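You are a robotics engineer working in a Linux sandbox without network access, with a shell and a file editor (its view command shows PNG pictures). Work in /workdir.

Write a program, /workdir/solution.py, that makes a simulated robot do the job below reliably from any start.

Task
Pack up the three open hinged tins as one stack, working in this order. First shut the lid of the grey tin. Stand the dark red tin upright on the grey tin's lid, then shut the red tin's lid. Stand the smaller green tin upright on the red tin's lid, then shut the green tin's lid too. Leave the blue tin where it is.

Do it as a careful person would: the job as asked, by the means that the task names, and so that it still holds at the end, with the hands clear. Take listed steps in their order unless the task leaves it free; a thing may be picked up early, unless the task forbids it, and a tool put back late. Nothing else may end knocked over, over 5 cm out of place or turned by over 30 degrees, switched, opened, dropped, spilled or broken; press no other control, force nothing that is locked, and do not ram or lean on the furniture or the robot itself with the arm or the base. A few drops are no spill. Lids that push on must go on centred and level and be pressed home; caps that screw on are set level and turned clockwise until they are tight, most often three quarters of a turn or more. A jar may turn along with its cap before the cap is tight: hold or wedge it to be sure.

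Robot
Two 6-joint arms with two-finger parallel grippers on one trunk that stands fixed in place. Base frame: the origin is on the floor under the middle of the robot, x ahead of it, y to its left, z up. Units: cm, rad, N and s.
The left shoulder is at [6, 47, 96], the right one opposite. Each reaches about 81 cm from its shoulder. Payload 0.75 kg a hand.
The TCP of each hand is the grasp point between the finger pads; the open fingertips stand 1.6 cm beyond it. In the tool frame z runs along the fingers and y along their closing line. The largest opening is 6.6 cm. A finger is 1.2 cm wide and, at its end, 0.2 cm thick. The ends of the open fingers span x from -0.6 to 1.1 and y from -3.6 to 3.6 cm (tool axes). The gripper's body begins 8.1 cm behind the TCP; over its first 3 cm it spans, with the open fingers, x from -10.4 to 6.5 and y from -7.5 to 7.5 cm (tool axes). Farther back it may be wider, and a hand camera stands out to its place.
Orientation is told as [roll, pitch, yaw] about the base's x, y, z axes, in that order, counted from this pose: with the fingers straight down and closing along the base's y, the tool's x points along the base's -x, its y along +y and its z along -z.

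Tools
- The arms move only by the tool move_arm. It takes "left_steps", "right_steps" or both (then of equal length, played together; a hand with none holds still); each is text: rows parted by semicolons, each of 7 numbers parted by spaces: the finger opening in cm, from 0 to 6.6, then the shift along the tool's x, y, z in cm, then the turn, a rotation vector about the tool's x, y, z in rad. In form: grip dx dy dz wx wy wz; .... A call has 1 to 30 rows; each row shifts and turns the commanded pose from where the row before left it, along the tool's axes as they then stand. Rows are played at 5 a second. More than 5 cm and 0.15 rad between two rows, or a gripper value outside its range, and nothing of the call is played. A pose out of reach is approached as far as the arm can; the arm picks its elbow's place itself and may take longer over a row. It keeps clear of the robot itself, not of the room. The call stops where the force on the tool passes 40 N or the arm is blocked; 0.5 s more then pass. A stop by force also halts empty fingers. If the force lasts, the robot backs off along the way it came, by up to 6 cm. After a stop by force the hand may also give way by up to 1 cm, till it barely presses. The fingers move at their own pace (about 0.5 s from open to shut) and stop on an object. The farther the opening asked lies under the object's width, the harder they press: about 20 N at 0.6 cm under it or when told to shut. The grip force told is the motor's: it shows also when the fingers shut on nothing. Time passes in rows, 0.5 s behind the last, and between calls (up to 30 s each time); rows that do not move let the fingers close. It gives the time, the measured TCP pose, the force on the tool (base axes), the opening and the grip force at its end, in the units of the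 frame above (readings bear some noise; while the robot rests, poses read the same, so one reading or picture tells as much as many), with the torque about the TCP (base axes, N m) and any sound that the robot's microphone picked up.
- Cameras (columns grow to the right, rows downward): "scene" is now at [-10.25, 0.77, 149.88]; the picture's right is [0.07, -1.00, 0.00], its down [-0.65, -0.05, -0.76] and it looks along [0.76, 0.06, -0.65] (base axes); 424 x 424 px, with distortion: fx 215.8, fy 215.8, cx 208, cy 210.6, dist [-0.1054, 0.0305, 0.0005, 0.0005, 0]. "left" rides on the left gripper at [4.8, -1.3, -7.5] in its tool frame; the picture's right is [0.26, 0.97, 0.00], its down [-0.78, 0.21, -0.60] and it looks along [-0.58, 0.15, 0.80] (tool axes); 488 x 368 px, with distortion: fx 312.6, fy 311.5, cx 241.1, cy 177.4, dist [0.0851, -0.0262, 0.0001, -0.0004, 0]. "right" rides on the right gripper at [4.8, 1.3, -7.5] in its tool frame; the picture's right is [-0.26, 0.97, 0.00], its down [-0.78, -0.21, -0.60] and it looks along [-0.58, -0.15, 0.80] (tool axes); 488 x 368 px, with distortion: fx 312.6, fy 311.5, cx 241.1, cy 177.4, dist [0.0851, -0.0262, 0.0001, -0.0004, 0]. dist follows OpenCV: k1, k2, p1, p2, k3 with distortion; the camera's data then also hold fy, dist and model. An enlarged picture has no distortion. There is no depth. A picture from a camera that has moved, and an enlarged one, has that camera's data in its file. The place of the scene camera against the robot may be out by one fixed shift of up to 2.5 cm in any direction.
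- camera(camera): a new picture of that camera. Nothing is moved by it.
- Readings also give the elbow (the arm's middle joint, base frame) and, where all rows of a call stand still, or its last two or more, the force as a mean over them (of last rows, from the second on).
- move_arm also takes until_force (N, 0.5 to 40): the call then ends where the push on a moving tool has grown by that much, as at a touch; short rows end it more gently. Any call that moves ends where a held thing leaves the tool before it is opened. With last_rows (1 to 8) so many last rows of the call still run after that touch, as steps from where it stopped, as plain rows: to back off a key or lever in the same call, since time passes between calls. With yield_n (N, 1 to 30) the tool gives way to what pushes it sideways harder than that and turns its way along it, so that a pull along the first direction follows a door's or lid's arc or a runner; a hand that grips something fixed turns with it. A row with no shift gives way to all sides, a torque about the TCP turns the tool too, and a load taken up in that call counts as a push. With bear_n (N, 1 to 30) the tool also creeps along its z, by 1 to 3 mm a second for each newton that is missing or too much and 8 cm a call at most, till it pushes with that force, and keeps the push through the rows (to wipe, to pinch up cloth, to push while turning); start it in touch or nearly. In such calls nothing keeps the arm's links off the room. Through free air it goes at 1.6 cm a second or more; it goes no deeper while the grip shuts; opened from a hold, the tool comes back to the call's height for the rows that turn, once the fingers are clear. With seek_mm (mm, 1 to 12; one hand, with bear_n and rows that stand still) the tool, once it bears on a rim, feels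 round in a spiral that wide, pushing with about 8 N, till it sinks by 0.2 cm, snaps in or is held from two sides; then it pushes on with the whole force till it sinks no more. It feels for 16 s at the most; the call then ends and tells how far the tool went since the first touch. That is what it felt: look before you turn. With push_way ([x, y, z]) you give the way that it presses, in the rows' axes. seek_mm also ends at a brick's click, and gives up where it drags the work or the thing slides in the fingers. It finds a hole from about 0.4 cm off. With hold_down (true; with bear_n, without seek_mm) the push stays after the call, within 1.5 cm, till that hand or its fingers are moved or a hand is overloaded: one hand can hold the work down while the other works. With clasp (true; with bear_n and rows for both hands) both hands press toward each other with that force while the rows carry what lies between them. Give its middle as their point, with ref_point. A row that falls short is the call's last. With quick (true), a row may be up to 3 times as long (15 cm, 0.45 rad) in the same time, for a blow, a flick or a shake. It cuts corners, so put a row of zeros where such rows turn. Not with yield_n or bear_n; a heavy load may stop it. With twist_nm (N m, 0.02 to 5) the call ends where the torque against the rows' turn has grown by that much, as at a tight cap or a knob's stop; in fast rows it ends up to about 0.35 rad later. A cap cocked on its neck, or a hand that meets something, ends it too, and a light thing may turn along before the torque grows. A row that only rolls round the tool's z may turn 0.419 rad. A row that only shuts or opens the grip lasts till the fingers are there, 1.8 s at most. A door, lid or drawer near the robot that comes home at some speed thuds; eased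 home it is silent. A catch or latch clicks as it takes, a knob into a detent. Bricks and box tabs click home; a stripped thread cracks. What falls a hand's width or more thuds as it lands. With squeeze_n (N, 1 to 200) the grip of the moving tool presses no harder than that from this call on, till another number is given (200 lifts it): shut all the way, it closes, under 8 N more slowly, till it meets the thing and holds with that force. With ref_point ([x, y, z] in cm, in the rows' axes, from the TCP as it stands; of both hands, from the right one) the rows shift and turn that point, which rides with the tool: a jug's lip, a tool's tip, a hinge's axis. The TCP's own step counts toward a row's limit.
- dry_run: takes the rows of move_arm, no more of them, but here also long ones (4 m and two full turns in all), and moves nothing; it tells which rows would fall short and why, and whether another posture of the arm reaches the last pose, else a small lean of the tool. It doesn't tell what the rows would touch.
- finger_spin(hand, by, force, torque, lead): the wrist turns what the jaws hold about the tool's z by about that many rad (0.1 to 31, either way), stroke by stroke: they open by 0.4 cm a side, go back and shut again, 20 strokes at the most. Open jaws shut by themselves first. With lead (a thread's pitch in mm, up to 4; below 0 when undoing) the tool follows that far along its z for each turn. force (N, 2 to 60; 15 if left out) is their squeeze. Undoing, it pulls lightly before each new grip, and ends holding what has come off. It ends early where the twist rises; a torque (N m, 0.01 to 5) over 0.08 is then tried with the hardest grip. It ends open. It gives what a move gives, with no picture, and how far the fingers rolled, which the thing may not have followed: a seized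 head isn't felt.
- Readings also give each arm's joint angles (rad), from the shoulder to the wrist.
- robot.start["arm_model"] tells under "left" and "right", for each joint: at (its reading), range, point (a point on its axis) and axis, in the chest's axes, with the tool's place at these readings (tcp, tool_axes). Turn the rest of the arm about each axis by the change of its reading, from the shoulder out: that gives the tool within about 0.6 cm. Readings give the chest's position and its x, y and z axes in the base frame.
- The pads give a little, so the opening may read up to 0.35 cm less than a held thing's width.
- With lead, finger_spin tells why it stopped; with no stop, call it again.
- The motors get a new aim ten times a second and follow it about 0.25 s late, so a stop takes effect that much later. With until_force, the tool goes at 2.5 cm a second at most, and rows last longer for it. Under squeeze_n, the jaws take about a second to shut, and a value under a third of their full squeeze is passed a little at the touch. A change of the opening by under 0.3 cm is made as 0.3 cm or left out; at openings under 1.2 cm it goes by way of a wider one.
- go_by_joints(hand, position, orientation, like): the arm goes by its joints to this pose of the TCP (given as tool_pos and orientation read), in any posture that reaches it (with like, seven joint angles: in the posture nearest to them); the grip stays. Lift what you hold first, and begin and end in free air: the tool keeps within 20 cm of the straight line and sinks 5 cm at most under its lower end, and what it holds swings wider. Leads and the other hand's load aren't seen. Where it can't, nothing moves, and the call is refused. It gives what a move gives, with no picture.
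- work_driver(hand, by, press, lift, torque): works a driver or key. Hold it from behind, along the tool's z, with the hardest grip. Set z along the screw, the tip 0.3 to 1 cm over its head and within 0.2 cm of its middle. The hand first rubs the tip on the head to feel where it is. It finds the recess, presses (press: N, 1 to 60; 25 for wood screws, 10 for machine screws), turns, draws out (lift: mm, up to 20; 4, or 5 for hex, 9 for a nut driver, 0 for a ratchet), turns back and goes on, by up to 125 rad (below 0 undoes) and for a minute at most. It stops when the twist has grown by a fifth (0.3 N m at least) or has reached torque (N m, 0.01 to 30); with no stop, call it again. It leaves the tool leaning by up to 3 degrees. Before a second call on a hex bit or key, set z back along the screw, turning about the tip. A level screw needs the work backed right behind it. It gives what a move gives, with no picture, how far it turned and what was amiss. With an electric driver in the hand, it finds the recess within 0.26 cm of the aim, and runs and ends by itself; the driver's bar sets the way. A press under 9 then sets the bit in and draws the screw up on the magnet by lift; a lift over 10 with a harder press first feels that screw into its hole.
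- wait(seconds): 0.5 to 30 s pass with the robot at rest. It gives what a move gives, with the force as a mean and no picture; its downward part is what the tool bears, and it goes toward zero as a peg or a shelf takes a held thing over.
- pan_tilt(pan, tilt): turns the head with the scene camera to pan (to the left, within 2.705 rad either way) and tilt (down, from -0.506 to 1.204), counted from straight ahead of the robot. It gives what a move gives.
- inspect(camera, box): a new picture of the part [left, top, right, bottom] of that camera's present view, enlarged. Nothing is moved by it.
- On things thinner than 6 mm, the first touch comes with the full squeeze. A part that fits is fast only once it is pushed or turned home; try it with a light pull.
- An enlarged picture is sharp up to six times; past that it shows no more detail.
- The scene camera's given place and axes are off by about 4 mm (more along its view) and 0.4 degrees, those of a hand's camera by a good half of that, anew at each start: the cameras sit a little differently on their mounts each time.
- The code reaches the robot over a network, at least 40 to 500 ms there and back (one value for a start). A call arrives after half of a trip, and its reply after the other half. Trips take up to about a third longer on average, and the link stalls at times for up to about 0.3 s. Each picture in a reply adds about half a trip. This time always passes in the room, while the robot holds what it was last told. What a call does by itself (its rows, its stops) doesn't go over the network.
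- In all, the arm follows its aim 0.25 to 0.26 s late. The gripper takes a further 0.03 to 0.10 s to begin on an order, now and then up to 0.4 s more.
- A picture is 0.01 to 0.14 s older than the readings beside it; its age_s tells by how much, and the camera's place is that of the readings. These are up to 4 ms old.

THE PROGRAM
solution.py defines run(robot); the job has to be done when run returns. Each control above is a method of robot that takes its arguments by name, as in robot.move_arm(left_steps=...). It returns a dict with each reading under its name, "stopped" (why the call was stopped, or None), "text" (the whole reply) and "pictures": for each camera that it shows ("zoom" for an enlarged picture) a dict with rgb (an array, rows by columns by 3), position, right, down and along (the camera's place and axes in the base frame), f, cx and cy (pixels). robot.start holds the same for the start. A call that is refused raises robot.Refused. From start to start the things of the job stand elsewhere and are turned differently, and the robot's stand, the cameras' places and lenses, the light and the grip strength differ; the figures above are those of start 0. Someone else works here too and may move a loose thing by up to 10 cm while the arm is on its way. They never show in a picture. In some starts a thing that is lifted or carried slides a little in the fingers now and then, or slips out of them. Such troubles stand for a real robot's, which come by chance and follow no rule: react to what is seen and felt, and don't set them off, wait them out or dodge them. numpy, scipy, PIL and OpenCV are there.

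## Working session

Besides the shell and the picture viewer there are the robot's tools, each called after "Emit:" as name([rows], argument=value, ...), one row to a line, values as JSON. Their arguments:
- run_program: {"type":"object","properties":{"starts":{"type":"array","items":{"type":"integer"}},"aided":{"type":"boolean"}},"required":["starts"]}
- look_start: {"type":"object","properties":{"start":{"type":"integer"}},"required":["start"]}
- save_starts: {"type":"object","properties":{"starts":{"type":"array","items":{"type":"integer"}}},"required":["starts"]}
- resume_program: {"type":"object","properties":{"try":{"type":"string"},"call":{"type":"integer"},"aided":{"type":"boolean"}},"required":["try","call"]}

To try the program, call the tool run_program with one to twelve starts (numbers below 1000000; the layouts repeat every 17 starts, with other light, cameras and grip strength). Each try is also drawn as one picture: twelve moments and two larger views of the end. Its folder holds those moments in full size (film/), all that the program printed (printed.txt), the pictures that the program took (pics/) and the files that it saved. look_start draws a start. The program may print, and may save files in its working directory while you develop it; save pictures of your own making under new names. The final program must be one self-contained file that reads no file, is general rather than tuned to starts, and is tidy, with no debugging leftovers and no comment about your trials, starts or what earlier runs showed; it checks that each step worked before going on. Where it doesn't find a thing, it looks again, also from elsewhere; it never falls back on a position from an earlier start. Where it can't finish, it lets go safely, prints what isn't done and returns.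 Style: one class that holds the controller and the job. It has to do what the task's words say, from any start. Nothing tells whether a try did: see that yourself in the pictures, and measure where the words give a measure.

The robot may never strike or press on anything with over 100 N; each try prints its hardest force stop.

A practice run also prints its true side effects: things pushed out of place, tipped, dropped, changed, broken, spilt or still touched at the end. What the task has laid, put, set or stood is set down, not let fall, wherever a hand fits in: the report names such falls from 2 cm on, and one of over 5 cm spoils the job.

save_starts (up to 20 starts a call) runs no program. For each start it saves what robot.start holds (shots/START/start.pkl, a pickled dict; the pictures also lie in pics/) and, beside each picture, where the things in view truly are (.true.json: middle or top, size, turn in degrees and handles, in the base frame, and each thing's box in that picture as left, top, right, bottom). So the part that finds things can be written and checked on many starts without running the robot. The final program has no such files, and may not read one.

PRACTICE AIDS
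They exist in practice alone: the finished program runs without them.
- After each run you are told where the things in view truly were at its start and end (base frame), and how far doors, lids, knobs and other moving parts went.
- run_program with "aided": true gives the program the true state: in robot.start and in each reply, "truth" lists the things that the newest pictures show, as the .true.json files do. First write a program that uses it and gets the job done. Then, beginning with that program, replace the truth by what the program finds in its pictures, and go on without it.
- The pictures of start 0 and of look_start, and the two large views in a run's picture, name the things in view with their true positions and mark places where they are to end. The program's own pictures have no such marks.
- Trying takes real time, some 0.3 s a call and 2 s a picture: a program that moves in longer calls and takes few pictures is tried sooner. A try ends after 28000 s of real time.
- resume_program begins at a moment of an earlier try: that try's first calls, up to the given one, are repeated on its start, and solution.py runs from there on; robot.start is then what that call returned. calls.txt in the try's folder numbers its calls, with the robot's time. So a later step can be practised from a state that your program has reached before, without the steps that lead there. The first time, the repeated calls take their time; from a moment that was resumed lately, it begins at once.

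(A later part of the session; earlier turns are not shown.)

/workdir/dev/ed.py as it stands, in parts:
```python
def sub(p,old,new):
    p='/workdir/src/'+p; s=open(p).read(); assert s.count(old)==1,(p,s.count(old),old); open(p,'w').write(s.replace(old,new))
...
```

```bash
cd /workdir && cat src/20_vision.py src/30_look.py
```

```text
    # ----- fitting the tin model to a picture -----

    @staticmethod
    def colour_votes(rgb, worktop_hue=None):
        """For each tin and for brass a map from -1 to 1 of how much a pixel has its colour; and the worktop's hue."""
        soft = cv2.GaussianBlur(rgb.astype(np.float32), (0, 0), 1.0)
        red, green, blue = np.moveaxis(np.log(soft + 3), 2, 0)
        rosy, warm = red - green, green - blue
        yellow = warm + rosy / 2
        votes = {"red": (rosy - 0.55 * warm - 0.33) / 0.1,
                 "green": np.minimum(0.09 - rosy, (warm - rosy - 0.36) / 1.5) / 0.06,
                 "blue": np.minimum((-0.06 - rosy - warm) / 0.08, (soft[..., 2] - 25) / 8)}
        coloured = np.maximum.reduce(list(votes.values()))
        if worktop_hue is None:
            worktop = (coloured < 0) & (yellow > 0.4)
            worktop_hue = np.median(yellow[worktop]) if worktop.any() else 0.7
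        shade = cv2.GaussianBlur(np.log(soft.mean(2) + 8), (0, 0), 1.1)
        roughness = cv2.erode(cv2.blur(np.hypot(*np.gradient(shade)), (13, 13)), np.ones((19, 19)))
        dark_and_plain = np.interp(soft.mean(2), (30, 45), (1, 0)) * np.interp(roughness, (0.016, 0.028), (1, 0))
        limit = worktop_hue * (np.interp(soft.mean(2), (45, 110), (0.71, 0.58)) + 0.2 * dark_and_plain)
        votes["grey"] = np.minimum((limit - yellow) / 0.08, -coloured)
        votes["brass"] = np.minimum.reduce([(yellow - 0.9) / 0.2, (rosy - 0.15) / 0.08, -votes["red"]])
        votes = {name: np.clip(vote, -1, 1).astype(np.float32) for name, vote in votes.items()}
        for name in ("red", "green"):
            holes = binary_fill_holes(votes[name] > 0) & (votes[name] <= 0)
            votes[name][cv2.dilate(np.uint8(holes), np.ones((3, 3))) > 0] = 1
        near_blue = cv2.dilate(cv2.erode(votes["blue"], np.ones((5, 5))), np.ones((25, 25)))
        faded = np.minimum(votes["grey"] + votes["blue"] + 1, (soft[..., 2] - 22) / 6)
        votes["blue"] = np.maximum(votes["blue"], np.minimum(near_blue, faded))
        return votes, worktop_hue

    @staticmethod
    def outline_mask(picture, boxes, scale=1.0):
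        height, width = picture["rgb"].shape[:2]
        mask = np.zeros((round(height * scale), round(width * scale)), np.uint8)
        for box in boxes:
            pixels = (project(picture, corners_of(box))[0] + 0.5) * scale - 0.5
            cv2.fillConvexPoly(mask, cv2.convexHull(np.int32(pixels * 16)), 1, shift=4)
        return mask

    def edge_samples(self, picture, tin):
        """Visible points on a tin's edges: place, normal in the picture, on the lid, on the outline."""
        eye, parts = picture["position"], parts_of(tin)
        found = []
        for index, box in enumerate(parts[:2]):
            local_eye = (eye - box.centre) @ box.rot
            middle = project(picture, box.centre)[0]
            for axis, first, second in itertools.product(range(3), (-1, 1), (-1, 1)):
                signs = np.roll([0, first, second], axis)
                facing = np.sum(signs * local_eye > box.half)
                reach = box.rot[:, axis] * box.half[axis]
                centre = box.centre + box.rot @ (signs * box.half)
                ends = project(picture, [centre - reach, centre + reach])[0]
                count = min(int(np.linalg.norm(ends[1] - ends[0]) / 12), 30)
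                if facing == 0 or count < 2:
                    continue
                normal = unit(ends[1] - ends[0])[::-1] * (1, -1)
                normal *= np.sign(normal @ (ends[0] - middle)) or 1
                for along in np.linspace(-1, 1, 2 * count + 1)[1::2]:
                    found.append([*(centre + 0.94 * along * reach), *normal, index, facing == 1])
        found = np.array(found).reshape(-1, 7)
        points, on_lid, outline = found[:, :3], found[:, 5] > 0, found[:, 6] > 0
        pixels = project(picture, points)[0]
        seen = np.all((pixels > 4) & (pixels < np.array(picture["rgb"].shape[1::-1]) - 5), axis=1)
        seen &= np.isinf(ray_entry(eye, points, parts[2], 0.35))
        for box, other_part in ((parts[0], on_lid), (parts[1], ~on_lid)):
            seen &= ~other_part | (ray_entry(eye, points, box, -0.05) > 1)
            outline &= ~other_part | np.isinf(ray_entry(eye, points, box, 0.3))
        for box in self.parts_but(tin.name):
            seen &= ray_entry(eye, points, box, 0.0) > 0.995
        return points[seen], found[seen, 3:5], on_lid[seen], outline[seen]

    @staticmethod
    def profiles(image, pixels, normals, reach):
        """The image across each edge sample, averaged along the edge."""
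        across = np.arange(-reach, reach + 1)[None, :, None, None] * normals[:, None, None, :]
        along = np.arange(-5, 6, 2)[None, None, :, None] * (normals[:, ::-1] * (1, -1))[:, None, None, :]
        grid = (pixels[:, None, None, :] + across + along).astype(np.float32)
        flat = grid.reshape(len(pixels), -1, 2)
        values = cv2.remap(image, flat[..., 0], flat[..., 1], cv2.INTER_LINEAR, borderMode=cv2.BORDER_REPLICATE)
        return values.reshape(*grid.shape[:3], -1).mean(2)

    def measure_edges(self, picture, tin, reach, by_colour):
        """How far each visible edge sample lies from the edge in the picture, and how sure that is."""
        points, normals, on_lid, outline = self.edge_samples(picture, tin)
        if len(points) == 0:
            return points, normals, on_lid, np.zeros(0), np.zeros(0)
        pixels = project(picture, points)[0]
        clear = self.profiles(picture["hidden"], pixels, normals, min(reach, 8)).max((1, 2)) < 0.4
        places = np.arange(-reach, reach) + 0.5
        if by_colour:
            clear &= outline
            vote = self.profiles(picture["votes"][tin.name], pixels, normals, reach)[..., 0]
            inside = np.cumsum(vote, 1)[:, :-1]
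            outside = vote.sum(1, keepdims=True) - inside
            chance = np.exp(inside - outside - (inside - outside).max(1, keepdims=True))
            best = chance.argmax(1)
            rows = np.arange(len(best))
            contrast = np.minimum(inside[rows, best], -outside[rows, best])
            weight = np.clip(contrast / 2, 0, 1)
        else:
            colours = self.profiles(picture["smooth"], pixels, normals, reach)
            slope = np.linalg.norm(np.diff(colours, axis=1), axis=2) / (colours.mean((1, 2))[:, None] + 20)
            peak = slope.max(1, keepdims=True) + 1e-6
            chance = np.maximum(slope / peak - 0.6, 1e-6) ** 2
            weight = np.clip(peak[:, 0] / 0.08, 0, 1) * np.where(outline, 1.0, 0.4)
        chance /= chance.sum(1, keepdims=True)
        offset = chance @ places
        weight = weight / (1 + np.maximum(chance @ places ** 2 - offset ** 2 - 0.5, 0))
        return points[clear], normals[clear], on_lid[clear], offset[clear], weight[clear]

    def fit(self, picture, guess, spread, shift=(0, 0, 0)):
        """Move a tin and its lid till they match the picture.

        spread is the covariance of the foot's shift, the turn and the lid's angle about the guess;
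        shift is where to begin.
        """
        stiffness = np.linalg.inv(spread + 1e-9 * np.eye(7))
        change = np.r_[shift, 0.0, 0.0, 0.0, 0.0]

        def moved():
            return Tin(guess.name, guess.pos + change[:3], turn(change[3:6]) @ guess.rot, guess.lid + change[6])

        for reach, by_colour in [(reach, True) for reach in (20, 20, 12, 12, 7, 7, 5)] + [(3, False)] * 3:
            tin = moved()
            points, normals, on_lid, offsets, weights = self.measure_edges(picture, tin, reach, by_colour)
            pixels, depth = project(picture, points)
            lean = np.sum(normals * (pixels - (picture["cx"], picture["cy"])), 1)
            pull = (picture["f"] * normals @ np.array([picture["right"], picture["down"]])
                    - lean[:, None] * picture["along"]) / depth[:, None]
            swing = np.sum(pull * np.cross(points - hinge_of(tin).pos, tin.rot[:, 0]), 1)
            rows = np.column_stack([pull, np.cross(points - tin.pos, pull), swing * on_lid])
            noise, step = 1.0 + 0.2 * reach, np.zeros(7)
            for _ in range(4):
                trust = weights / (1 + ((offsets - rows @ step) / (0.35 * reach)) ** 2) / noise ** 2
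                step = np.linalg.solve(rows.T * trust @ rows + stiffness,
                                       rows.T @ (trust * offsets) - stiffness @ change)
            change += step
        return moved()

    def borne_out(self, picture, tin, within):
        """For each visible sample of a tin's outline, whether the picture has it within so many pixels."""
        *_, offset, weight = self.measure_edges(picture, tin, int(within + 4.5), True)
        return (np.abs(offset) < within) & (weight > 0.25)

    def agreement(self, picture, tin, within=5):
        """The share of a tin's visible outline that the picture bears out."""
        samples = self.borne_out(picture, tin, within)
        return samples.sum() / max(len(samples), 16)

    def slide_tin(self, picture, tin, within):
        return self.slide_match(picture, parts_of(tin)[:2], tin.name, within)

    def slide_match(self, picture, boxes, colour, within):
        """The score and the shift across the view, up to so many cm, that best lay the boxes' outline on a colour."""
        scale = 0.25
        mask = self.outline_mask(picture, boxes, scale)
        if not mask.any():
            return -np.inf, np.zeros(3)
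        votes = picture["votes"][colour] * (1 - picture["hidden"])
        votes = cv2.resize(votes, mask.shape[::-1], interpolation=cv2.INTER_AREA)
        depth = project(picture, boxes[0].centre)[1]
        per_pixel = depth / picture["f"] / scale
        pad = int(within / per_pixel) + 1
        ring = cv2.dilate(mask, np.ones((7, 7), np.uint8))
        left, top, width, height = cv2.boundingRect(ring)
        pattern = (2.0 * mask - ring)[top:top + height, left:left + width].astype(np.float32)
        votes = cv2.copyMakeBorder(votes, pad, pad, pad, pad, cv2.BORDER_CONSTANT, value=0)
        match = cv2.matchTemplate(votes[top:top + height + 2 * pad, left:left + width + 2 * pad],
                                  pattern, cv2.TM_CCORR)
        _, score, _, (column, row) = cv2.minMaxLoc(match)
        shift = ((column - pad) * picture["right"] + (row - pad) * picture["down"]) * per_pixel
        return score / np.abs(pattern).sum(), shift

    # ----- finding the tins -----

    def turn_head(self, pan, tilt):
        self.call("pan_tilt", pan=pan, tilt=tilt)
        self.head = self.picture("scene")

    def picture(self, camera, box=None):
        """A picture without distortion, with its colour votes and the parts that the robot hides."""
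        height, width = self.lenses[camera]["rgb"].shape[:2]
        picture = dict(self.call("inspect", camera=camera, box=box or [0, 0, width, height])["pictures"]["zoom"])
        for key in ("position", "right", "down", "along"):
            picture[key] = np.array(picture[key], float)
        picture["smooth"] = cv2.GaussianBlur(picture["rgb"].astype(np.float32), (0, 0), 0.7)
        is_overview = camera == "scene" and box is None
        votes, hue = self.colour_votes(picture["rgb"], self.worktop_hue if is_overview else None)
        picture["votes"] = votes
        if box:
            self.worktop_hue = hue
        arms = np.full(picture["rgb"].shape[:2], camera != "scene", np.uint8)
        for hand in HANDS if camera == "scene" else ():
            centres, radii = self.arm_spheres(hand, self.hand_pose(hand), self.state[hand + "_gripper_width"])
            for pixel, depth, radius in zip(*project(picture, centres), radii):
                if depth > 10:
                    cv2.circle(arms, np.int32(pixel).tolist(), int((radius + 1.8) * picture["f"] / depth), 1, -1)
        dull = (votes["grey"] > 0) | ((picture["smooth"].max(2) < 60) & (camera == "scene"))
        picture["hidden"] = np.float32(arms & dull & (votes["red"] < 0) & (votes["green"] < 0))
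        return picture

    def close_up(self, point, radius=15):
        """The scene camera's picture of what lies round a point."""
        lens = self.lenses["scene"]
        ray = point - self.head["position"]
        depth = ray @ self.head["along"]
        plane = np.array([ray @ self.head["right"], ray @ self.head["down"]]) / depth
        k1, k2 = lens.get("dist", (0, 0))[:2]
        pixel = lens["f"] * plane * (1 + k1 * (plane @ plane) + k2 * (plane @ plane) ** 2) + (lens["cx"], lens["cy"])
        half = min(radius * lens["f"] / depth, 100)
        pixel = np.clip(pixel, half, np.array(lens["rgb"].shape[1::-1]) - half - 1)
        return self.picture("scene", np.int32(np.r_[pixel - half, pixel + half]).tolist())

    @staticmethod
    def plan_view(picture, image, height, cell):
        """An image as seen from above on a level plane, and the place of each of its cells."""
        places = np.stack(np.meshgrid(np.arange(18, 95, cell), np.arange(-62, 62, cell), height, indexing="ij"), -1)
        pixels, depth = project(picture, places[:, :, 0])
        pixels = np.where(depth[..., None] > 3, pixels, -9).astype(np.float32)
        return cv2.remap(image, pixels[..., 0], pixels[..., 1], cv2.INTER_LINEAR), places[:, :, 0]

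    def worktop_guess(self):
        return self.worktop or float(np.median([tin.pos[2] for tin in self.tins.values()] or USUAL_WORKTOP))

    def colour_patches(self, picture, name):
        """The middles of the patches that have a tin's colour and about its size, the likeliest first."""
        level = self.worktop_guess() + 6
        colour = np.maximum(picture["votes"][name], 0) * (1 - picture["hidden"])
        colour, places = self.plan_view(picture, colour, level, 0.5)
        score = cv2.GaussianBlur(colour, (0, 0), 6) - 1.5 * cv2.blur(colour, (71, 71))
        peaks = (score == cv2.dilate(score, np.ones((25, 25)))) & (score > 0.12)
        return places[peaks][np.argsort(-score[peaks])][:3]

    def standing_spread(self, shift, swing, lid):
        """The covariance for a tin that stands upright; its height is free till the worktop's is known."""
        return np.diag([shift, shift, 0.02 if self.worktop else 5.0, 0, 0, swing, lid]) ** 2

    def recognise(self, picture, name, middle, lids, levels):
        """The tin that best explains a patch, at any turn; the first of the lid angles is the expected one."""
        eye, guesses = picture["position"], []
        for level, lid, yaw in itertools.product(levels, lids, np.radians(range(0, 360, 15))):
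            centre = eye + (middle - eye) * (level + 5 - eye[2]) / (middle[2] - eye[2])
            guess = Tin(name, centre - 5 * Z, turn(yaw * Z), lid)
            if lid < 0.3 and name in self.tins and guess.rot[:, 0] @ self.tins[name].rot[:, 0] < 0:
                continue
            score, shift = self.slide_tin(picture, guess, 12)
            sight = guess.pos + shift - eye
            guess = guess._replace(pos=eye + sight * (level - eye[2]) / sight[2])
            if level == levels[0] or self.support_of(guess):
                guesses.append((score + 0.05 * (lid == lids[0]), guess))
        guesses.sort(key=lambda entry: -entry[0])
        fits = [self.fit(picture, guess, self.standing_spread(4, 0.3, 0.1)) for _, guess in guesses[:10]]
        return max(fits, key=lambda tin: self.likeness(picture, tin) + 0.35 * (abs(tin.lid - lids[0]) < 0.2))

    def likeness(self, picture, tin):
        """A score for choosing between fits: outline, filled area, creases and a lid within its range."""
        *_, offset, weight = self.measure_edges(picture, tin, 3, False)
        edges = np.sum(weight * (np.abs(offset) < 1.2)) / max(len(offset), 16)
        overswing = max(-tin.lid, tin.lid - LID_OPEN, 0.05)
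        return self.agreement(picture, tin, 2.5) + 4 * self.slide_tin(picture, tin, 0)[0] + edges - 3 * overswing

    def search(self, name):
        """With the hands parked, look for a tin anywhere on the worktop, turning the head if need be."""
        lids = [0.0 if name == "blue" else LID_OPEN]
        if name in self.tins:
            lids = [self.tins[name].lid]
            lids += [lid for lid in np.linspace(0, LID_OPEN, 4) if abs(lid - lids[0]) > 0.2]
        levels = [self.worktop_guess()]
        levels += [top_of(tin) for tin in self.tins.values() if tin.name != name and tin.lid < 0.3]
        for glance in (None, (0.45, 0.7), (-0.45, 0.7), AHEAD):
            if glance:
                self.turn_head(*glance)
            finds = []
            for middle in self.colour_patches(self.picture("scene"), name):
                tin = self.recognise(self.close_up(middle, 21), name, middle, lids, levels)
                picture = self.close_up(tin.pos + 5 * Z)
                tin = self.fit(picture, tin, self.standing_spread(2, 0.1, 0.05))
                finds.append((self.agreement(picture, tin), tin, picture))
                if finds[-1][0] > 0.8:
                    break
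            agreement, tin, picture = max(finds, key=lambda find: find[0], default=(0, None, None))
            if agreement > SEEN[name] or (name == "grey" and agreement > 0.35
                                          and self.slide_tin(picture, tin, 0)[0] > 0.75):
                self.tins[name] = tin
                return picture
        raise RuntimeError(f"the {name} tin cannot be found")

    def find_again(self, name):
        """Find a tin that has been moved a little way, at the same height, with a hand in view."""
        before = self.tins[name]
        middle = before.pos + 5 * Z
        picture = self.close_up(middle, 21)
        tin = self.recognise(picture, name, middle, [before.lid], [before.pos[2]])
        if self.agreement(picture, tin) < SEEN[name]:
            raise RuntimeError(f"the {name} tin has moved")
        self.tins[name] = tin._replace(lid=before.lid)

    def track(self, name):
        """Measure a standing tin where it is expected. Tells whether it is there; one under others is trusted to be."""
        guess = self.tins[name]
        covered = any(self.support_of(tin) == name for tin in self.tins.values())
        picture = self.close_up(guess.pos + 5 * Z)
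        lids = [0.0] if covered else np.linspace(0, LID_OPEN, 9)
        spread = self.standing_spread(1.5, 0.15, 0 if covered else 0.15)
        fits = [self.fit(picture, guess._replace(lid=lid), spread) for lid in lids]
        if covered and self.agreement(picture, fits[0]) < SEEN[name]:
            fits = [self.fit(picture, guess, spread, self.slide_tin(picture, guess, 10)[1])]
        tin = max(fits, key=lambda fit: self.likeness(picture, fit) + 0.1 * (abs(fit.lid - guess.lid) < 0.1))
        if self.agreement(picture, tin) < SEEN[name]:
            return covered
        self.tins[name] = tin._replace(lid=0.0 if covered else max(tin.lid, 0.0))
        return True

    def has_moved(self, name):
        """Whether what the hand leaves in sight of a tin says that it has been moved."""
        before = self.tins[name]
        picture = self.close_up(before.pos + 5 * Z)
        now = self.fit(picture, before, self.standing_spread(1.0, 0.1, 0.02))
        amiss = ~self.borne_out(picture, now, 5)
        moved = (amiss.sum() > max(5, (1.1 - SEEN[name]) * len(amiss)) or np.linalg.norm(now.pos - before.pos) > 0.8
                 or abs(yaw_of(before.rot.T @ now.rot)) > 0.08)
        return moved and self.is_new_alarm(before)

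    def expect_in_place(self, name):
        if self.has_moved(name):
            raise RuntimeError(f"the {name} tin has moved")

    def is_new_alarm(self, tin):
        """An alarm is not raised twice over a tin that has since been found in the same place."""
        last, self.last_alarm = self.last_alarm, tin.pos
        return np.linalg.norm(last - tin.pos) > 0.5

    def support_of(self, tin):
        """The name of the tin on whose shut lid this one stands, or None."""
        for other in self.tins.values():
            offset = (tin.pos - other.pos) @ other.rot
            if (other.name != tin.name and other.lid < 0.3 and abs(tin.pos[2] - top_of(other)) < 1
                    and np.all(np.abs(offset[:2]) < np.array(SIZES[other.name][:2]) / 2 + 2.5)):
                return other.name
        return None

    def first_survey(self):
        """Find the tins, the worktop's height and landmarks in its pattern."""
        self.turn_head(*AHEAD)
        pictures = [self.search(name) for name in ("red", "green", "grey")]
        try:
            pictures.append(self.search("blue"))
        except RuntimeError as trouble:
            print(trouble)
        self.worktop = self.worktop_guess()
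        for picture, tin in zip(pictures, list(self.tins.values())):
            level = tin._replace(pos=np.r_[tin.pos[:2], self.worktop])
            self.tins[tin.name] = self.fit(picture, level, self.standing_spread(2, 0.1, 0.03), tin.pos - level.pos)
            self.note_worktop(corners_of(parts_of(self.tins[tin.name])[0]))
        self.landmarks = [np.concatenate(part) for part in zip(*map(self.pattern_features, pictures))]

    def survey(self):
        for name in ("green", "red", "grey"):
            if not self.track(name):
                self.search(name)
        if "blue" in self.tins:
            self.track("blue")

    def watch_held(self):
        """Measure how the carried tin hangs in the fingers; held by its lid, it may swing down to the hinge's stop."""
        name, grip = self.held
        hand = self.hand_pose(grip.hand)
        guess = self.tins[name]._replace(**chain(hand, inverse(grip.hold))._asdict())
        picture = self.close_up(guess.pos + 5 * Z)
        play = np.zeros((7, 7))
        play[:3, :3] = hand.rot * (1.0, 0.5, 1.0)
        play[3:6, 3:6] = hand.rot * (0.06, 0.15, 0.06)
        play[:3, 3:6] = np.cross(play[3:6, 3:6].T, guess.pos - hand.pos).T
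        play[6, 6] = 0.15
        if grip.hold.pos[2] > SIZES[name][2] + 1.5:
            axis = guess.rot[:, 0]
            sway = np.r_[np.cross(axis, guess.pos - hinge_of(guess).pos), axis, 1]
            play[:, 6] = sway * max(LID_OPEN - guess.lid, 0.015)
        fits = [self.fit(picture, guess, play @ play.T, shift)
                for shift in (np.zeros(3), self.slide_tin(picture, guess, 4)[1])]
        tin = max(fits, key=lambda fit: self.likeness(picture, fit))
        if not self.is_holding():
            raise RuntimeError(f"the {name} tin is not in the fingers")
        if self.agreement(picture, tin) < 0.5:
            tin = guess
        self.tins[name] = tin
        self.held = name, grip._replace(hold=chain(inverse(tin), hand))
        return tin

    # ----- finding the hands -----

    def pattern_features(self, picture):
        """Places and descriptions of the features in the worktop's pattern."""
        free = 1 - picture["hidden"]
        for tin in self.tins.values():
            if project(picture, tin.pos)[1] > 40:
                free = free * (1 - self.outline_mask(picture, parts_of(tin)[:2]))
        shade, places = self.plan_view(picture, np.log(picture["smooth"].mean(2) + 8), self.worktop, 0.12)
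        free = np.float32(self.plan_view(picture, free, self.worktop, 0.12)[0] > 0.99)

        def local_mean(image):
            return cv2.blur(image * free, (45, 45)) / (cv2.blur(free, (45, 45)) + 1e-4)

        shade = (shade - local_mean(shade)) * free
        shade /= np.sqrt(np.abs(local_mean(shade ** 2))) + 0.03
        keys, descriptions = cv2.SIFT_create(3000).detectAndCompute(
            np.uint8(np.clip(128 + 50 * shade, 0, 255)), cv2.erode(np.uint8(free), np.ones((5, 5))))
        if not keys:
            return np.zeros((0, 3)), np.zeros((0, 128), np.float32)
        return places[0, 0] + 0.12 * np.array([(key.pt[1], key.pt[0], 0) for key in keys]), descriptions

    def note_worktop(self, points):
        """Widen the outline of what is known to be worktop."""
        points = np.float32(np.r_[self.worktop_points, points[:, :2]])
        self.worktop_points = cv2.convexHull(points)[:, 0]

    def locate_hand(self, hand):
        """Measure a hand's true pose by the worktop's pattern in its camera. Tells whether that worked."""
        picture = self.picture(hand)
        seen, descriptions = self.pattern_features(picture)
        matches = cv2.BFMatcher().match(descriptions, self.landmarks[1]) if len(seen) else []
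        seen = seen[[match.queryIdx for match in matches]]
        known = self.landmarks[0][[match.trainIdx for match in matches]]
        near = np.linalg.norm(seen - known, axis=1) < 16
        if near.sum() < 30:
            return False
        known, pixels = known[near], project(picture, seen[near])[0]
        agree = cv2.findHomography(known[:, :2], pixels, cv2.RANSAC, 2.5)[1].ravel() > 0
        if agree.sum() < 30:
            return False
        axes = np.array([picture["right"], picture["down"], picture["along"]])
        lens = np.array([[picture["f"], 0, picture["cx"]], [0, picture["f"], picture["cy"]], [0, 0, 1]])
        _, rot, offset = cv2.solvePnP(known[agree], pixels[agree], lens, None,
                                      turn_vector(axes), -axes @ picture["position"], True)
        true_axes = turn(rot.ravel())
        twist, tool = true_axes.T @ axes, self.reading(hand).pos
        shift = -true_axes.T @ offset.ravel() + twist @ (tool - picture["position"]) - tool
        usual, scatter = (np.median(self.shifts_seen[hand], axis=0), 2) if self.shifts_seen[hand] else (0, 5)
        if np.linalg.norm(turn_vector(twist)) > 0.2 or np.linalg.norm(shift - usual) > scatter:
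            return False
        self.shift[hand], self.twist[hand] = shift, twist
        self.shifts_seen[hand].append(shift)
        self.note_worktop(known[agree])
        return True

    def locate_by_tab(self, hand, tin):
        """Correct the shift of a hand that faces an open lid by where its camera shows the lid's tab."""
        tab = parts_of(tin)[2]
        tab = tab._replace(centre=tab.centre - self.shift[hand])
        score, miss = self.slide_match(dict(self.picture(hand), hidden=0), [tab], "brass", 2.5)
        if score > 0.45:
            self.shift[hand] = self.shift[hand] - miss
        elif self.is_new_alarm(tin):
            raise RuntimeError(f"the {tin.name} tin's tab is not where it was")

    def sight_worktop(self, hand, point):
        """Hold a hand high, with its camera toward a point of the worktop, and locate it."""
        shoulder = self.links[hand][0]
        toward = unit((point - shoulder) * (1, 1, 0))
        distance = np.clip((point - shoulder) @ toward - 14, 24, 40)
        heading = np.arctan2(toward[1], toward[0])
        for swing in (0.0, 0.3, -0.3):
            rot = turn((heading + swing) * Z) @ turn(-0.1 * Y) @ DOWN
            self.travel(hand, Pose(np.r_[(shoulder + distance * toward)[:2], self.worktop + 25], rot))
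            if self.locate_hand(hand):
                return
        raise RuntimeError(f"the {hand} hand's camera does not recognise the worktop")
```

```bash
cd /workdir && cat src/40_plan.py
```

```text
    # ----- planning -----

    def grips_on(self, name, lid, off_centre):
        """Ways to pinch an open tin by its lid or a wall, as poses of the tool in the tin's frame.

        Grips that lie off centre, toward the wrist, hold less well but reach farther.
        """
        length, width, height = SIZES[name]
        tin = Tin(name, np.zeros(3), np.eye(3), lid)
        hinge = hinge_of(tin)
        has_tall_contents = name == "red"
        depth, opening, cost = (0.2, 3.0, 3.0) if has_tall_contents else (1.5, 4.4, 0.3)
        sites = [(np.array([0, (WALL - width) / 2, height - depth]), -Z, X, opening, cost)]
        sites += [(np.array([side * (length - WALL) / 2, -0.3, height - depth]), -Z, Y, opening, cost + 0.2)
                  for side in (-1, 1)]
        if lid > LID_OPEN - 0.4:
            sites.append((hinge.pos + hinge.rot @ (0, 2.3 - width, LID_THICK / 2), hinge.rot[:, 1], X, 6.0, 0.0))
        grips = []
        for (point, inward, along, opening, cost), lean, flip in itertools.product(
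                sites, np.radians(range(-70, 71, 10)), (1, -1)):
            fingers, closing = inward * np.cos(lean) + along * np.sin(lean), flip * np.cross(inward, along)
            rot = np.column_stack([np.cross(closing, fingers), closing, fingers])
            centres, radii = self.tool_spheres(opening)
            for aside in np.sign(lean) * (np.array([0, -1, 1, -2, -3]) - off_centre):
                hold = Pose(point + aside * along, rot)
                way_in = backed_off(hold, np.array([[0], [2], [4]])).pos[:, None] + centres @ rot.T
                if abs(aside) <= 3 and clearance(way_in, radii, hollow_parts_of(tin)).min() > 0.9:
                    grips += [Grip(hand, hold, opening, cost + 0.1 * abs(aside) + 0.3 * lean ** 2) for hand in HANDS]
                    break
        return grips

    def grip_costs(self, grips, tin):
        """For each grip the arm's strain in reaching a tin at this pose; inf where it can't, or would touch."""
        costs = np.full(len(grips), np.inf)
        for hand in {grip.hand for grip in grips}:
            mine = np.flatnonzero([grip.hand == hand for grip in grips])
            poses = chain(tin, stacked([grips[index].hold for index in mine]))
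            strain = np.maximum.reduce([self.strain(hand, pose) for pose in
                                        (poses, backed_off(poses, STANDOFF), raised(poses, HOVER))])
            poses, mine, strain = Pose(*(part[strain < 1] for part in poses)), mine[strain < 1], strain[strain < 1]
            if len(mine):
                gaps = np.minimum.reduce([clearance(*self.arm_spheres(hand, pose, 6.0), self.obstacles(hand, tin.name))
                                          for pose in (poses, backed_off(poses, STANDOFF))])
                costs[mine] = np.where(gaps > 1.2, strain ** 2 + np.maximum(3 - gaps, 0) / 2, np.inf)
        return costs

    def carry_way(self, grip, tin, goal):
        """Poses of the tool that carry a tin, as low as the things in between allow, to just over its goal."""
        sweep = turn_vector(goal.rot @ tin.rot.T)
        centres, radii = self.tool_spheres(0.7)
        load = Tin(tin.name, np.zeros(3), np.eye(3), tin.lid)
        grid = np.array(list(itertools.product(np.linspace(-1, 1, 7), np.linspace(-1, 1, 5), (-1, 1))))
        centres = np.vstack([grip.hold.pos + centres @ grip.hold.rot.T]
                            + [box.centre + (grid * box.half) @ box.rot.T for box in parts_of(load)[:2]])
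        radii = np.r_[radii - 1.2, np.zeros(2 * len(grid))]
        boxes = self.obstacles(grip.hand, tin.name)
        long_way = [-2 * np.pi * np.sign(sweep[2])] if abs(sweep[2]) > 2 else []
        for extra in [0.0] + long_way:
            span = np.linalg.norm((goal.pos - tin.pos)[:2]) + 10 * abs(sweep[2] + extra)
            share = np.linspace(0, 1, int(span / 1.2) + 2)[:, None]
            rots = turn(share * extra * Z) @ turn(share * sweep) @ tin.rot
            places = (tin.pos + share * (goal.pos - tin.pos)) * (1, 1, 0) + (self.worktop + HOVER) * Z
            places[-1, 2] = goal.pos[2] + HOVER
            for _ in range(60):
                tight = clearance(places[:, None] + centres @ np.swapaxes(rots, 1, 2), radii, boxes) < HOVER - 0.4
                if not tight.any():
                    break
                places[tight, 2] += 0.5
            apart = np.maximum(np.abs(share - share.T) * span - 1.3, 0)
            places[:, 2] = np.max(places[:, 2] - 2 * apart, axis=1)
            way = chain(Pose(places, rots), grip.hold)
            joints = self.joints_for(grip.hand, way)
            if (self.strain(grip.hand, way).max() < (1.35 if self.held else 1.05)
                    and np.abs(np.diff(joints, axis=0)).max() < 1
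                    and clearance(*self.arm_spheres(grip.hand, way, 0.7), boxes).min() > 1):
                return [Pose(*pose) for pose in zip(*way)]
        return None

    def best_grip(self, grips, tin, goal):
        """The cost and the grip that best bring a tin to a goal, or None."""
        costs = self.grip_costs(grips, tin) + self.grip_costs(grips, goal) + [grip.cost for grip in grips]
        for index in np.argsort(costs)[:8]:
            grip = grips[index]
            if (np.isfinite(costs[index]) and self.carry_way(grip, tin, goal)
                    and self.route(grip.hand, backed_off(chain(tin, grip.hold), STANDOFF))):
                return costs[index], grip
        return None

    def place_on(self, name, below, swing):
        """A tin as it would stand in the middle of another's lid, turned by so much against it."""
        base = self.tins[below]
        return self.tins[name]._replace(pos=np.r_[base.pos[:2], top_of(base)],
                                        rot=turn((yaw_of(base.rot) + swing) * Z))

    def free_spots(self, tin, rot, step):
        """Places and turns, on a grid of so many cm, at which a tin would stand on the worktop clear of the others."""
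        spots = []
        for x, y, swing in itertools.product(range(30, 62, step), range(-30, 31, step),
                                             np.radians(np.arange(0, 360, 7.5 * step))):
            spot = tin._replace(pos=np.array([x, y, self.worktop]), rot=turn(swing * Z) @ rot)
            corners = np.vstack([corners_of(box) for box in parts_of(spot)[:2]])
            inside = min(cv2.pointPolygonTest(self.worktop_points, corner[:2].tolist(), True) for corner in corners[:8])
            if inside > -0.8 and clearance(np.r_[corners, [spot.pos]], 0, self.parts_but(tin.name)) > 3.5 + step / 2:
                spots.append(spot)
        return spots

    def stopover(self, grips, tin, goals, step):
        """A grip and a free place on the worktop from which a second grip brings the tin to a goal, or None."""
        own = np.array([grip.cost for grip in grips])
        first = self.grip_costs(grips, tin) + own
        second = np.min([self.grip_costs(grips, goal) + own + cost for cost, _, goal in goals], axis=0)
        if not (np.isfinite(first).any() and np.isfinite(second).any()):
            return None
        useful = np.isfinite(first) | np.isfinite(second)
        grips, first, second = list(itertools.compress(grips, useful)), first[useful], second[useful]
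        found = []
        for spot in self.free_spots(tin, goals[0][2].rot, step):
            there = self.grip_costs(grips, spot)
            cost = np.min(first + there) + np.min(second + there) + 0.01 * np.linalg.norm(spot.pos - tin.pos)
            if np.isfinite(cost):
                found.append((cost, spot))
        for _, spot in sorted(found, key=lambda entry: entry[0])[:12]:
            carry = self.best_grip(grips, tin, spot)
            if carry and any(self.best_grip(grips, spot, goal) for _, _, goal in goals):
                return carry[1], spot
        return None

    def goals_on(self, name, below, swings, dearest_push):
        """The cost, the swing and the pose for each way to stand a tin on another so that it can then be shut."""
        goals = []
        for swing in np.radians(swings):
            goal = self.place_on(name, below, swing)
            push = self.best_push(goal)
            if push and push[0] < dearest_push:
                goals.append((push[0] + 4 * abs(np.sin(swing)) + (np.cos(swing) < 0), swing, goal))
        return goals

    @staticmethod
    def pushing_attitudes():
        for hand, heading, lean in itertools.product(HANDS, np.radians(range(-90, 91, 15)), np.radians((25, 40, 55, 70))):
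            yield hand, lean, turn(heading * Z) @ turn(-lean * Y) @ DOWN

    @staticmethod
    def push_way(tin, rot):
        """The poses in which the shut fingertips of a tool, held at one attitude, push a lid round its hinge."""
        way = []
        for angle, beyond, gap in PUSH:
            hinge = hinge_of(tin._replace(lid=np.radians(angle)))
            tip = min((rot @ (x, 0, 1.6) for x in (-0.6, 1.1)), key=lambda corner: corner @ hinge.rot[:, 2])
            way.append(Pose(hinge.pos + hinge.rot @ (0, -SIZES[tin.name][1] - beyond, LID_THICK + gap) - tip, rot))
        return way

    def best_push(self, tin):
        """The cost, the hand, and its poses before and after pushing a lid shut, or None."""
        best, tin = None, tin._replace(lid=LID_OPEN)
        for hand, lean, rot in self.pushing_attitudes():
            way = self.push_way(tin, rot)
            start, end = raised(backed_off(way[0], 3.5), 1), raised(backed_off(way[-1], 3), 4.5)
            poses = stacked([*way, end, start])
            strain = self.strain(hand, poses).max()
            facing = -rot[:, 2] @ hinge_of(tin).rot[:, 2]
            hiding = max(unit(tin.pos - self.head["position"]) @ rot[:, 2] - 0.7, 0)
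            cost = strain ** 2 + 0.5 * (1 - facing) + 0.7 * (lean - 0.5) ** 2 + 1.5 * hiding + AWKWARD * (strain > 1)
            if facing < 0.2 or strain > 1.3 or (best and cost > best[0]):
                continue
            centres, radii = self.arm_spheres(hand, poses, 0.0)
            others = self.obstacles(hand, tin.name)
            gaps = [clearance(centres, radii, others).min(),
                    clearance(*self.arm_spheres(hand, way[0], WIDE_OPEN), others + parts_of(tin)) + 0.7,
                    clearance(*self.arm_spheres(hand, start, WIDE_OPEN), others + parts_of(tin)) - 1]
            gaps += [clearance(spheres[12:], radii[12:], parts_of(tin._replace(lid=np.radians(angle))))
                     for spheres, (angle, _, _) in zip(centres, PUSH)]
            cost += 0.2 * max(3.5 - min(gaps), 0) + AWKWARD * (min(gaps) < 1.5)
            if min(gaps) > 0.7 and not (best and cost > best[0]):
                best = cost, hand, start, end
        return best

    def best_nudge(self, name, below):
        """The hand and the poses in which its shut fingertips push a tin to the middle of the one below, or None."""
        tin = self.tins[name]
        offset = ((tin.pos - self.tins[below].pos) @ tin.rot)[:2]
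        axis = np.argmax(np.abs(offset))
        outward = np.sign(offset[axis]) * tin.rot[:, axis]
        side = tin.pos + (SIZES[name][axis] * outward + SIZES[name][2] * Z) / 2
        plans = []
        for hand, _, rot in self.pushing_attitudes():
            way = [Pose(side + gap * outward - 1.6 * rot[:, 2], rot) for gap in (6, 2, -abs(offset[axis]))]
            boxes = self.obstacles(hand)
            gaps = clearance(*self.arm_spheres(hand, stacked(way[:2]), 0.0), boxes)
            under = clearance(*self.arm_spheres(hand, way[2], 0.0), [box for box in boxes if box.centre[2] < tin.pos[2]])
            strain, facing = self.strain(hand, stacked(way)).max(), -rot[:, 2] @ outward
            if strain < 1.1 and facing > 0.3 and min(*gaps, under) > 1.2:
                plans.append((strain ** 2 - facing, hand, way))
        return min(plans, key=lambda plan: plan[0])[1:] if plans else None
```

```bash
cd /workdir && cat src/50_job.py
```

```text
    # ----- the steps -----

    def locate_for(self, hand, poses):
        """Locate a hand, but take back as much of its twist as the poses ahead need to stay in reach."""
        self.locate_hand(hand)
        twist = turn_vector(self.twist[hand])
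        for share in (1.0, 0.6, 0.3, 0.0):
            self.twist[hand] = turn(share * twist)
            if self.strain(hand, stacked(poses)).max() < 1.25:
                return

    def shut_lid(self, name):
        """Push a lid round its hinge with the shut fingertips; one that has stayed ajar is pushed farther."""
        tin = self.tins[name]
        plan = self.best_push(tin)
        if plan is None:
            raise RuntimeError(f"no hand reaches the {name} tin's lid")
        _, hand, start, end = plan
        behind, near, *strokes = self.push_way(tin, start.rot)
        self.travel(hand, start, name)
        self.expect_in_place(name)
        self.settle(hand, behind, 0.5, 1.5)
        if tin.lid > LID_OPEN - 0.2:
            self.locate_by_tab(hand, tin)
        else:
            strokes.append(raised(strokes[-1], -0.8))
        self.set_jaws(hand, 0.0)
        self.settle(hand, near, 0.3)
        for pose in strokes:
            self.follow(hand, [pose], 0.7)
        self.tins[name] = tin._replace(lid=0.0)
        self.settle(hand, raised(self.hand_pose(hand), 2.5), 1.2)
        self.follow(hand, [end], 1.5)

    def nudge(self, name, hand, way):
        """Push a shut tin, which is too wide for the jaws, by the middle of one side."""
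        clear, near, home = way
        self.nudges_left -= 1
        self.set_jaws(hand, 0.0)
        self.travel(hand, clear, name)
        self.settle(hand, near, 0.3)
        self.glide(hand, [Pose(pos, home.rot) for pos in np.linspace(near.pos, home.pos, 8)])
        self.follow(hand, [near, raised(clear, 2)], 1.2)

    def pick_up(self, name, grip):
        hand, pose = grip.hand, chain(self.tins[name], grip.hold)
        self.travel(hand, backed_off(pose, STANDOFF), name)
        self.locate_for(hand, [pose, raised(pose, HOVER)])
        self.set_jaws(hand, grip.opening)
        for distance, within in ((STANDOFF, 0.6), (3.5, 0.4)):
            self.settle(hand, backed_off(pose, distance), within, 1.5)
            if self.has_moved(name):
                self.withdraw(hand)
                raise RuntimeError(f"the {name} tin has moved")
        self.settle(hand, pose)
        self.set_jaws(hand, 0.0)
        if not 0.08 < self.state[hand + "_gripper_width"] < 1.3:
            self.set_jaws(hand, grip.opening)
            self.withdraw(hand)
            raise RuntimeError(f"the fingers missed the {name} tin")
        self.held = name, grip._replace(hold=chain(inverse(self.tins[name]), self.hand_pose(hand)))
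        self.settle(hand, raised(self.hand_pose(hand), HOVER), 0.6)

    def carry(self, find_goal):
        """Bring the held tin over its goal, looking at both anew after the climb and at the end."""
        for _ in range(6):
            tin, goal, grip = self.watch_held(), find_goal(), self.held[1]
            if np.linalg.norm((tin.pos - goal.pos)[:2]) < 1.5 and abs(yaw_of(goal.rot.T @ tin.rot)) < 0.15:
                return goal
            way = self.carry_way(grip, tin, goal)
            if way is None:
                raise RuntimeError(f"there is no way to carry the {tin.name} tin")
            now = self.hand_pose(grip.hand)
            heights = np.array([pose.pos[2] for pose in way])
            if heights.max() > now.pos[2] + 2.5:
                way = way[:np.argmax(heights > heights.max() - 0.6) + 1]
            self.glide(grip.hand, [raised(pose, max(0, min(now.pos[2], heights[-1]) - pose.pos[2])) for pose in way])
        raise RuntimeError(f"the {self.held[0]} tin does not arrive over its place")

    def set_down(self, goal):
        """Level the held tin over its goal, lower it till it stands and let go."""
        name, hand, aim = self.held[0], self.held[1].hand, raised(goal, 2.0)
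        for looks_left in (2, 1, 0):
            tin = self.tins[name]
            sweep = turn_vector(aim.rot @ tin.rot.T)
            for share in (1.0, 0.6, 0.3, 0.0):
                pose = chain(aim._replace(rot=turn(share * sweep) @ tin.rot), self.held[1].hold)
                if self.strain(hand, pose) < 1.35:
                    break
            if not looks_left or (np.linalg.norm(tin.pos - aim.pos) < 0.4 and np.linalg.norm(sweep) < 0.03):
                break
            self.settle(hand, pose, 0.3, 0.8)
            self.watch_held()
        for _ in range(2):
            self.touch_down(hand)
            tin = self.watch_held()
            if tin.pos[2] < goal.pos[2] + 1.0:
                break
        self.tins[name] = tin._replace(pos=np.r_[tin.pos[:2], goal.pos[2]], rot=turn(yaw_of(tin.rot) * Z))
        self.release()

    def touch_down(self, hand):
        """Let the held tin sink till it bears lightly on what lies under it."""
        for _ in range(4):
            before = self.reading(hand)
            self.play(hand, [np.zeros(6)] * 17, bear_n=2, push_way=(before.rot.T @ -Z).tolist())
            if before.pos[2] - self.reading(hand).pos[2] < 3:
                return

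    def is_holding(self):
        return self.held is not None and self.state[self.held[1].hand + "_gripper_width"] > 0.08

    def release(self):
        grip, self.held = self.held[1], None
        self.set_jaws(grip.hand, grip.opening)
        self.withdraw(grip.hand)

    def withdraw(self, hand):
        """Lift the open fingers off a tin and draw them back."""
        pose = raised(self.hand_pose(hand), 3.5)
        self.follow(hand, [pose], 1.0)
        self.follow(hand, [backed_off(pose, 4.5)], 1.5)

    def move_tin(self, name, grip, find_goal):
        """Carry a tin to its goal; if that fails with the tin still in the fingers, put it back."""
        origin = self.tins[name]
        try:
            self.pick_up(name, grip)
            self.set_down(self.carry(find_goal))
        except RuntimeError:
            if self.is_holding():
                self.set_down(self.carry(lambda: origin))
            raise

    def stack(self, name, below):
        """Stand a tin on another, square to it if possible, by way of a stopover where no single grip will do."""
        tin = self.tins[name]
        centred = self.grips_on(name, tin.lid, 0.0)
        every = centred + self.grips_on(name, tin.lid, 3.0)

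        def find_goal():
            if self.has_moved(below):
                self.find_again(below)
            return self.place_on(name, below, swing)

        for grips, *limits in ((centred, SQUARE, AWKWARD), (every, SQUARE, AWKWARD), (every, ANY_SWING, np.inf)):
            goals = self.goals_on(name, below, *limits)
            carries = [(cost, swing, self.best_grip(grips, tin, goal)) for cost, swing, goal in goals]
            plans = [(cost + carry[0], swing, carry[1]) for cost, swing, carry in carries if carry]
            if plans:
                _, swing, grip = min(plans, key=lambda plan: plan[0])
                return self.move_tin(name, grip, find_goal)
            relay = goals and (self.stopover(grips, tin, goals, 4) or self.stopover(grips, tin, goals, 2))
            if relay:
                return self.move_tin(name, relay[0], lambda: relay[1])
        for hand in HANDS:
            self.sight_worktop(hand, (tin.pos + self.tins[below].pos) / 2 - 6 * X)
            self.park(hand)
        raise RuntimeError(f"no hand can bring the {name} tin to the {below} one")

    # ----- the job -----

    def offset_between(self, name, below):
        return np.linalg.norm((self.tins[name].pos - self.tins[below].pos)[:2])

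    def steps_left(self):
        """What is still to do, in order: (words, method, its arguments)."""
        steps = []
        for name, below in (("grey", None), ("red", "grey"), ("green", "red")):
            tin = self.tins[name]
            is_on = not below or self.support_of(tin) == below
            is_askew = below and self.offset_between(name, below) > OFF_CENTRE
            if not is_on or (is_askew and tin.lid > 1.2):
                steps.append((f"stand the {name} tin on the {below} one", self.stack, (name, below)))
            if tin.lid > LID_SHUT:
                steps.append((f"shut the {name} tin", self.shut_lid, (name,)))
            elif is_on and is_askew and self.nudges_left:
                plan = self.best_nudge(name, below)
                if plan:
                    steps.append((f"centre the {name} tin on the {below} one", self.nudge, (name, *plan)))
        return steps

    def report(self, undone):
        if undone:
            print("Not done: " + "; ".join(undone))
            return
        print("The three tins are stacked and shut.")
        for name, below in (("red", "grey"), ("green", "red")):
            if self.offset_between(name, below) > OFF_CENTRE:
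                print(f"The {name} tin stands {self.offset_between(name, below):.0f} cm off the middle of the {below} one.")

    def clear_hands(self):
        try:
            if self.is_holding():
                self.touch_down(self.held[1].hand)
        finally:
            if self.held:
                self.release()
        for hand in HANDS:
            self.park(hand)

    def run(self):
        """Look, do the next step, and look again, so that each step is checked before the one after it."""
        undone, setbacks = ["find the tins"], 0
        for rounds_left in reversed(range(28)):
            try:
                self.clear_hands()
                if setbacks > 8:
                    break
                if self.landmarks is None:
                    self.first_survey()
                else:
                    self.survey()
                steps = self.steps_left()
                undone = [words for words, _, _ in steps]
                if not steps or not rounds_left:
                    break
                unsighted = [hand for hand in HANDS if not self.shifts_seen[hand]]
                if unsighted:
                    self.sight_worktop(unsighted[0], (self.tins["grey"].pos + self.tins["green"].pos) / 2 - 10 * X)
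                    continue
                _, step, arguments = steps[0]
                step(*arguments)
            except (RuntimeError, self.robot.Refused) as trouble:
                print(f"Setback: {trouble}")
                setbacks += 1
        self.report(undone)


def run(robot):
    TinStacker(robot).run()
```

```bash
cd /workdir/dev && python3 - <<'E'
from ed import *
sub('../src/30_look.py' if False else '30_look.py' if False else __import__('os').path.abspath('../src/30_look.py'),'x','x') if False else None
E
cat ed.py; cat hooks.py; cat fresh.txt; awk 'length>120' ../src/*.py | head -20; python3 -c "
for r in ([351135, 223280, 602453, 977802, 756877],[665688, 757000, 790131, 378158, 75256, 347022, 397604, 913623, 342686, 537315, 777584, 353527, 207556, 537845, 528162, 786788, 197929]): print([(s,s%17) for s in r])"
```

```text
def sub(p,old,new):
    p='/workdir/src/'+p; s=open(p).read(); assert s.count(old)==1,(p,s.count(old),old); open(p,'w').write(s.replace(old,new))
def between(p,a,b,new):
    p='/workdir/src/'+p; s=open(p).read(); assert s.count(a)==1,(p,a); i=s.index(a); j=s.index(b,i) if b else len(s); open(p,'w').write(s[:i]+new+s[j:])


# ================= development logging =================
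import pickle, time, traceback
NAMES={'red':'mending tin','grey':'pocket change tin','green':'plant label tin','blue':'flower bulb tin'}
np.set_printoptions(precision=2,suppress=True,linewidth=200)
_LOG=[]; _REC=[]
def _log(s,*a): _LOG.append('%6.1f '%s.state.get('time_s',0)+' '.join(str(x) for x in a))
def _tin(t): return f"{t.name} {t.pos} yaw {np.degrees(yaw_of(t.rot)):.1f} tilt {np.degrees(tilt_of(t.rot)):.1f} lid {np.degrees(t.lid):.1f}"
def _true(s,name):
    d={t['name']:t for t in s.state.get('truth',[])}; m=NAMES[name]; o=''
    if m in d: o+=f" TRUE {d[m]['centre'][:2]} foot {d[m]['centre'][2]-SIZES[name][2]/2:.2f} yaw {d[m]['yaw']} tilt {d[m]['tilt']}"
    if m+' lid' in d: o+=f" lid {d[m+' lid']['now']}"
    return o
def _wrap(name,after=None,before=None):
    f=getattr(TinStacker,name)
    def g(s,*a,**k):
        if before: before(s,*a,**k)
        t0=time.process_time()
        try: r=f(s,*a,**k)
        except Exception as e:
            _log(s,'!!',name,repr(e)[:200]); raise
        s._dt=time.process_time()-t0
        if after: after(s,r,*a,**k)
        return r
    setattr(TinStacker,name,g)
def _pic(s,r,camera,box=None):
    s._last=r; s._n=getattr(s,'_n',-1)+1
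    _REC.append(dict(pic={k:v for k,v in r.items() if k not in('votes','smooth','hidden','rgb')},png=cv2.imencode('.png',r['rgb'])[1],hid=cv2.imencode('.png',np.uint8(r['hidden']))[1],camera=camera,
        tins={n:tuple(t) for n,t in s.tins.items()},worktop=s.worktop,truth=s.state.get('truth'),t=s.state.get('time_s')))
def _seen(tag):
    def f(s,r,name=None,*a,**k):
        name=name or s.held[0]; t=s.tins[name]; _REC[-1]['fit']=tuple(t); _REC[-1]['tag']=tag
        _log(s,f' {tag}#{s._n}',r if isinstance(r,(bool,np.bool_)) else '',_tin(t),'ag %.2f'%s.agreement(s._last,t),_true(s,name),('w %.2f'%s.state[s.held[1].hand+'_gripper_width']) if s.held else '')
    return f
def _fol(s,r,hand,poses,pace):
    p=s.hand_pose(hand); e=p.pos-poses[-1].pos
    _log(s,'   mv',hand[0],poses[-1].pos,'err',e,'%.1f'%np.degrees(np.linalg.norm(turn_vector(p.rot.T@poses[-1].rot))),'F %.0f'%np.linalg.norm(s.state[hand+'_force']),'str %.2f'%s.strain(hand,p))
def _call(s,r,control,**k):
    s._calls=getattr(s,'_calls',0)+1
    for l in r['text'].split('\n'):
        if 'heard' in l or 'short' in l or 'slip' in l: _log(s,'   ~',l[:200])
    if r.get('stopped'): _log(s,'   STOPPED',r['stopped'],'call',s._calls)
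_wrap('call',_call); _wrap('picture',_pic); _wrap('track',_seen('track')); _wrap('search',_seen('search')); _wrap('find_again',_seen('again')); _wrap('has_moved',_seen('moved?')); _wrap('watch_held',_seen('held')); _wrap('follow',_fol)
_wrap('locate_hand',lambda s,r,h:_log(s,f' locate#{s._n}',h,r,s.shift[h],np.degrees(turn_vector(s.twist[h]))))
_wrap('slide_match',lambda s,r,p,b,c,w:_log(s,f' tab#{s._n}','%.2f'%r[0],r[1]) if c=='brass' else None)
_wrap('set_jaws',lambda s,r,h,o:_log(s,'   jaws',h[0],o,s.state[h+'_gripper_width'],s.state[h+'_gripper_force']) if o<1 else None)
_wrap('shut_lid',None,lambda s,n:_log(s,'SHUT',n,'call',s._calls)); _wrap('stack',None,lambda s,n,b:_log(s,'STACK',n,b,'call',s._calls))
_wrap('move_tin',None,lambda s,n,g,f:_log(s,'MOVE',n,g.hand,g.hold.pos,'z',g.hold.rot[:,2],'x',g.hold.rot[:,0],g.opening))
_wrap('release',None,lambda s:_log(s,' release',_true(s,s.held[0])))
_wrap('stopover',lambda s,r,*a:_log(s,' stopover',a[-1],r and _tin(r[1]),'%.1fs'%s._dt))
def run(robot):
    s=TinStacker(robot)
    try: s.run()
    except Exception: _LOG.append(traceback.format_exc()); raise
    finally:
        open('log.txt','w').write('\n'.join(_LOG)+'\n'); pickle.dump(_REC,open('rec.pkl','wb')); pickle.dump(s.worktop_points,open('hull.pkl','wb'))

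_wrap('touch_down',lambda s,r,h:_log(s,' touched',s.hand_pose(h).pos,s.state[h+'_force']),lambda s,h:_log(s,' touching',s.hand_pose(h).pos,s.state[h+'_force']))
[142855, 149030, 3681, 972552, 7628, 235053, 863581, 241758, 186478, 973668, 187184, 324009, 351135, 223280, 602453, 977802, 756877]
[665688, 757000, 790131, 378158, 75256, 347022, 397604, 913623, 342686, 537315, 777584, 353527, 207556, 537845, 528162, 786788, 197929]
[696590, 220648, 134309, 843672, 275863, 914716, 516657, 385376, 572678, 396978, 586268, 281222, 865794, 517373, 122079, 658750, 835506]
[342812, 199427, 891617, 88810, 700030, 167564, 805123, 769514, 346296, 540701, 181659, 804011, 55782, 91895, 670903, 596116, 453908]
        The soft arm sags as its joints change direction, most of all in setting out; each leg begins by making that good.
        for hand, heading, lean in itertools.product(HANDS, np.radians(range(-90, 91, 15)), np.radians((25, 40, 55, 70))):
            under = clearance(*self.arm_spheres(hand, way[2], 0.0), [box for box in boxes if box.centre[2] < tin.pos[2]])
                print(f"The {name} tin stands {self.offset_between(name, below):.0f} cm off the middle of the {below} one.")
[(351135, 0), (223280, 2), (602453, 7), (977802, 13), (756877, 3)]
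[(665688, 2), (757000, 7), (790131, 5), (378158, 10), (75256, 14), (347022, 1), (397604, 8), (913623, 9), (342686, 0), (537315, 13), (777584, 4), (353527, 12), (207556, 3), (537845, 16), (528162, 6), (786788, 11), (197929, 15)]
```

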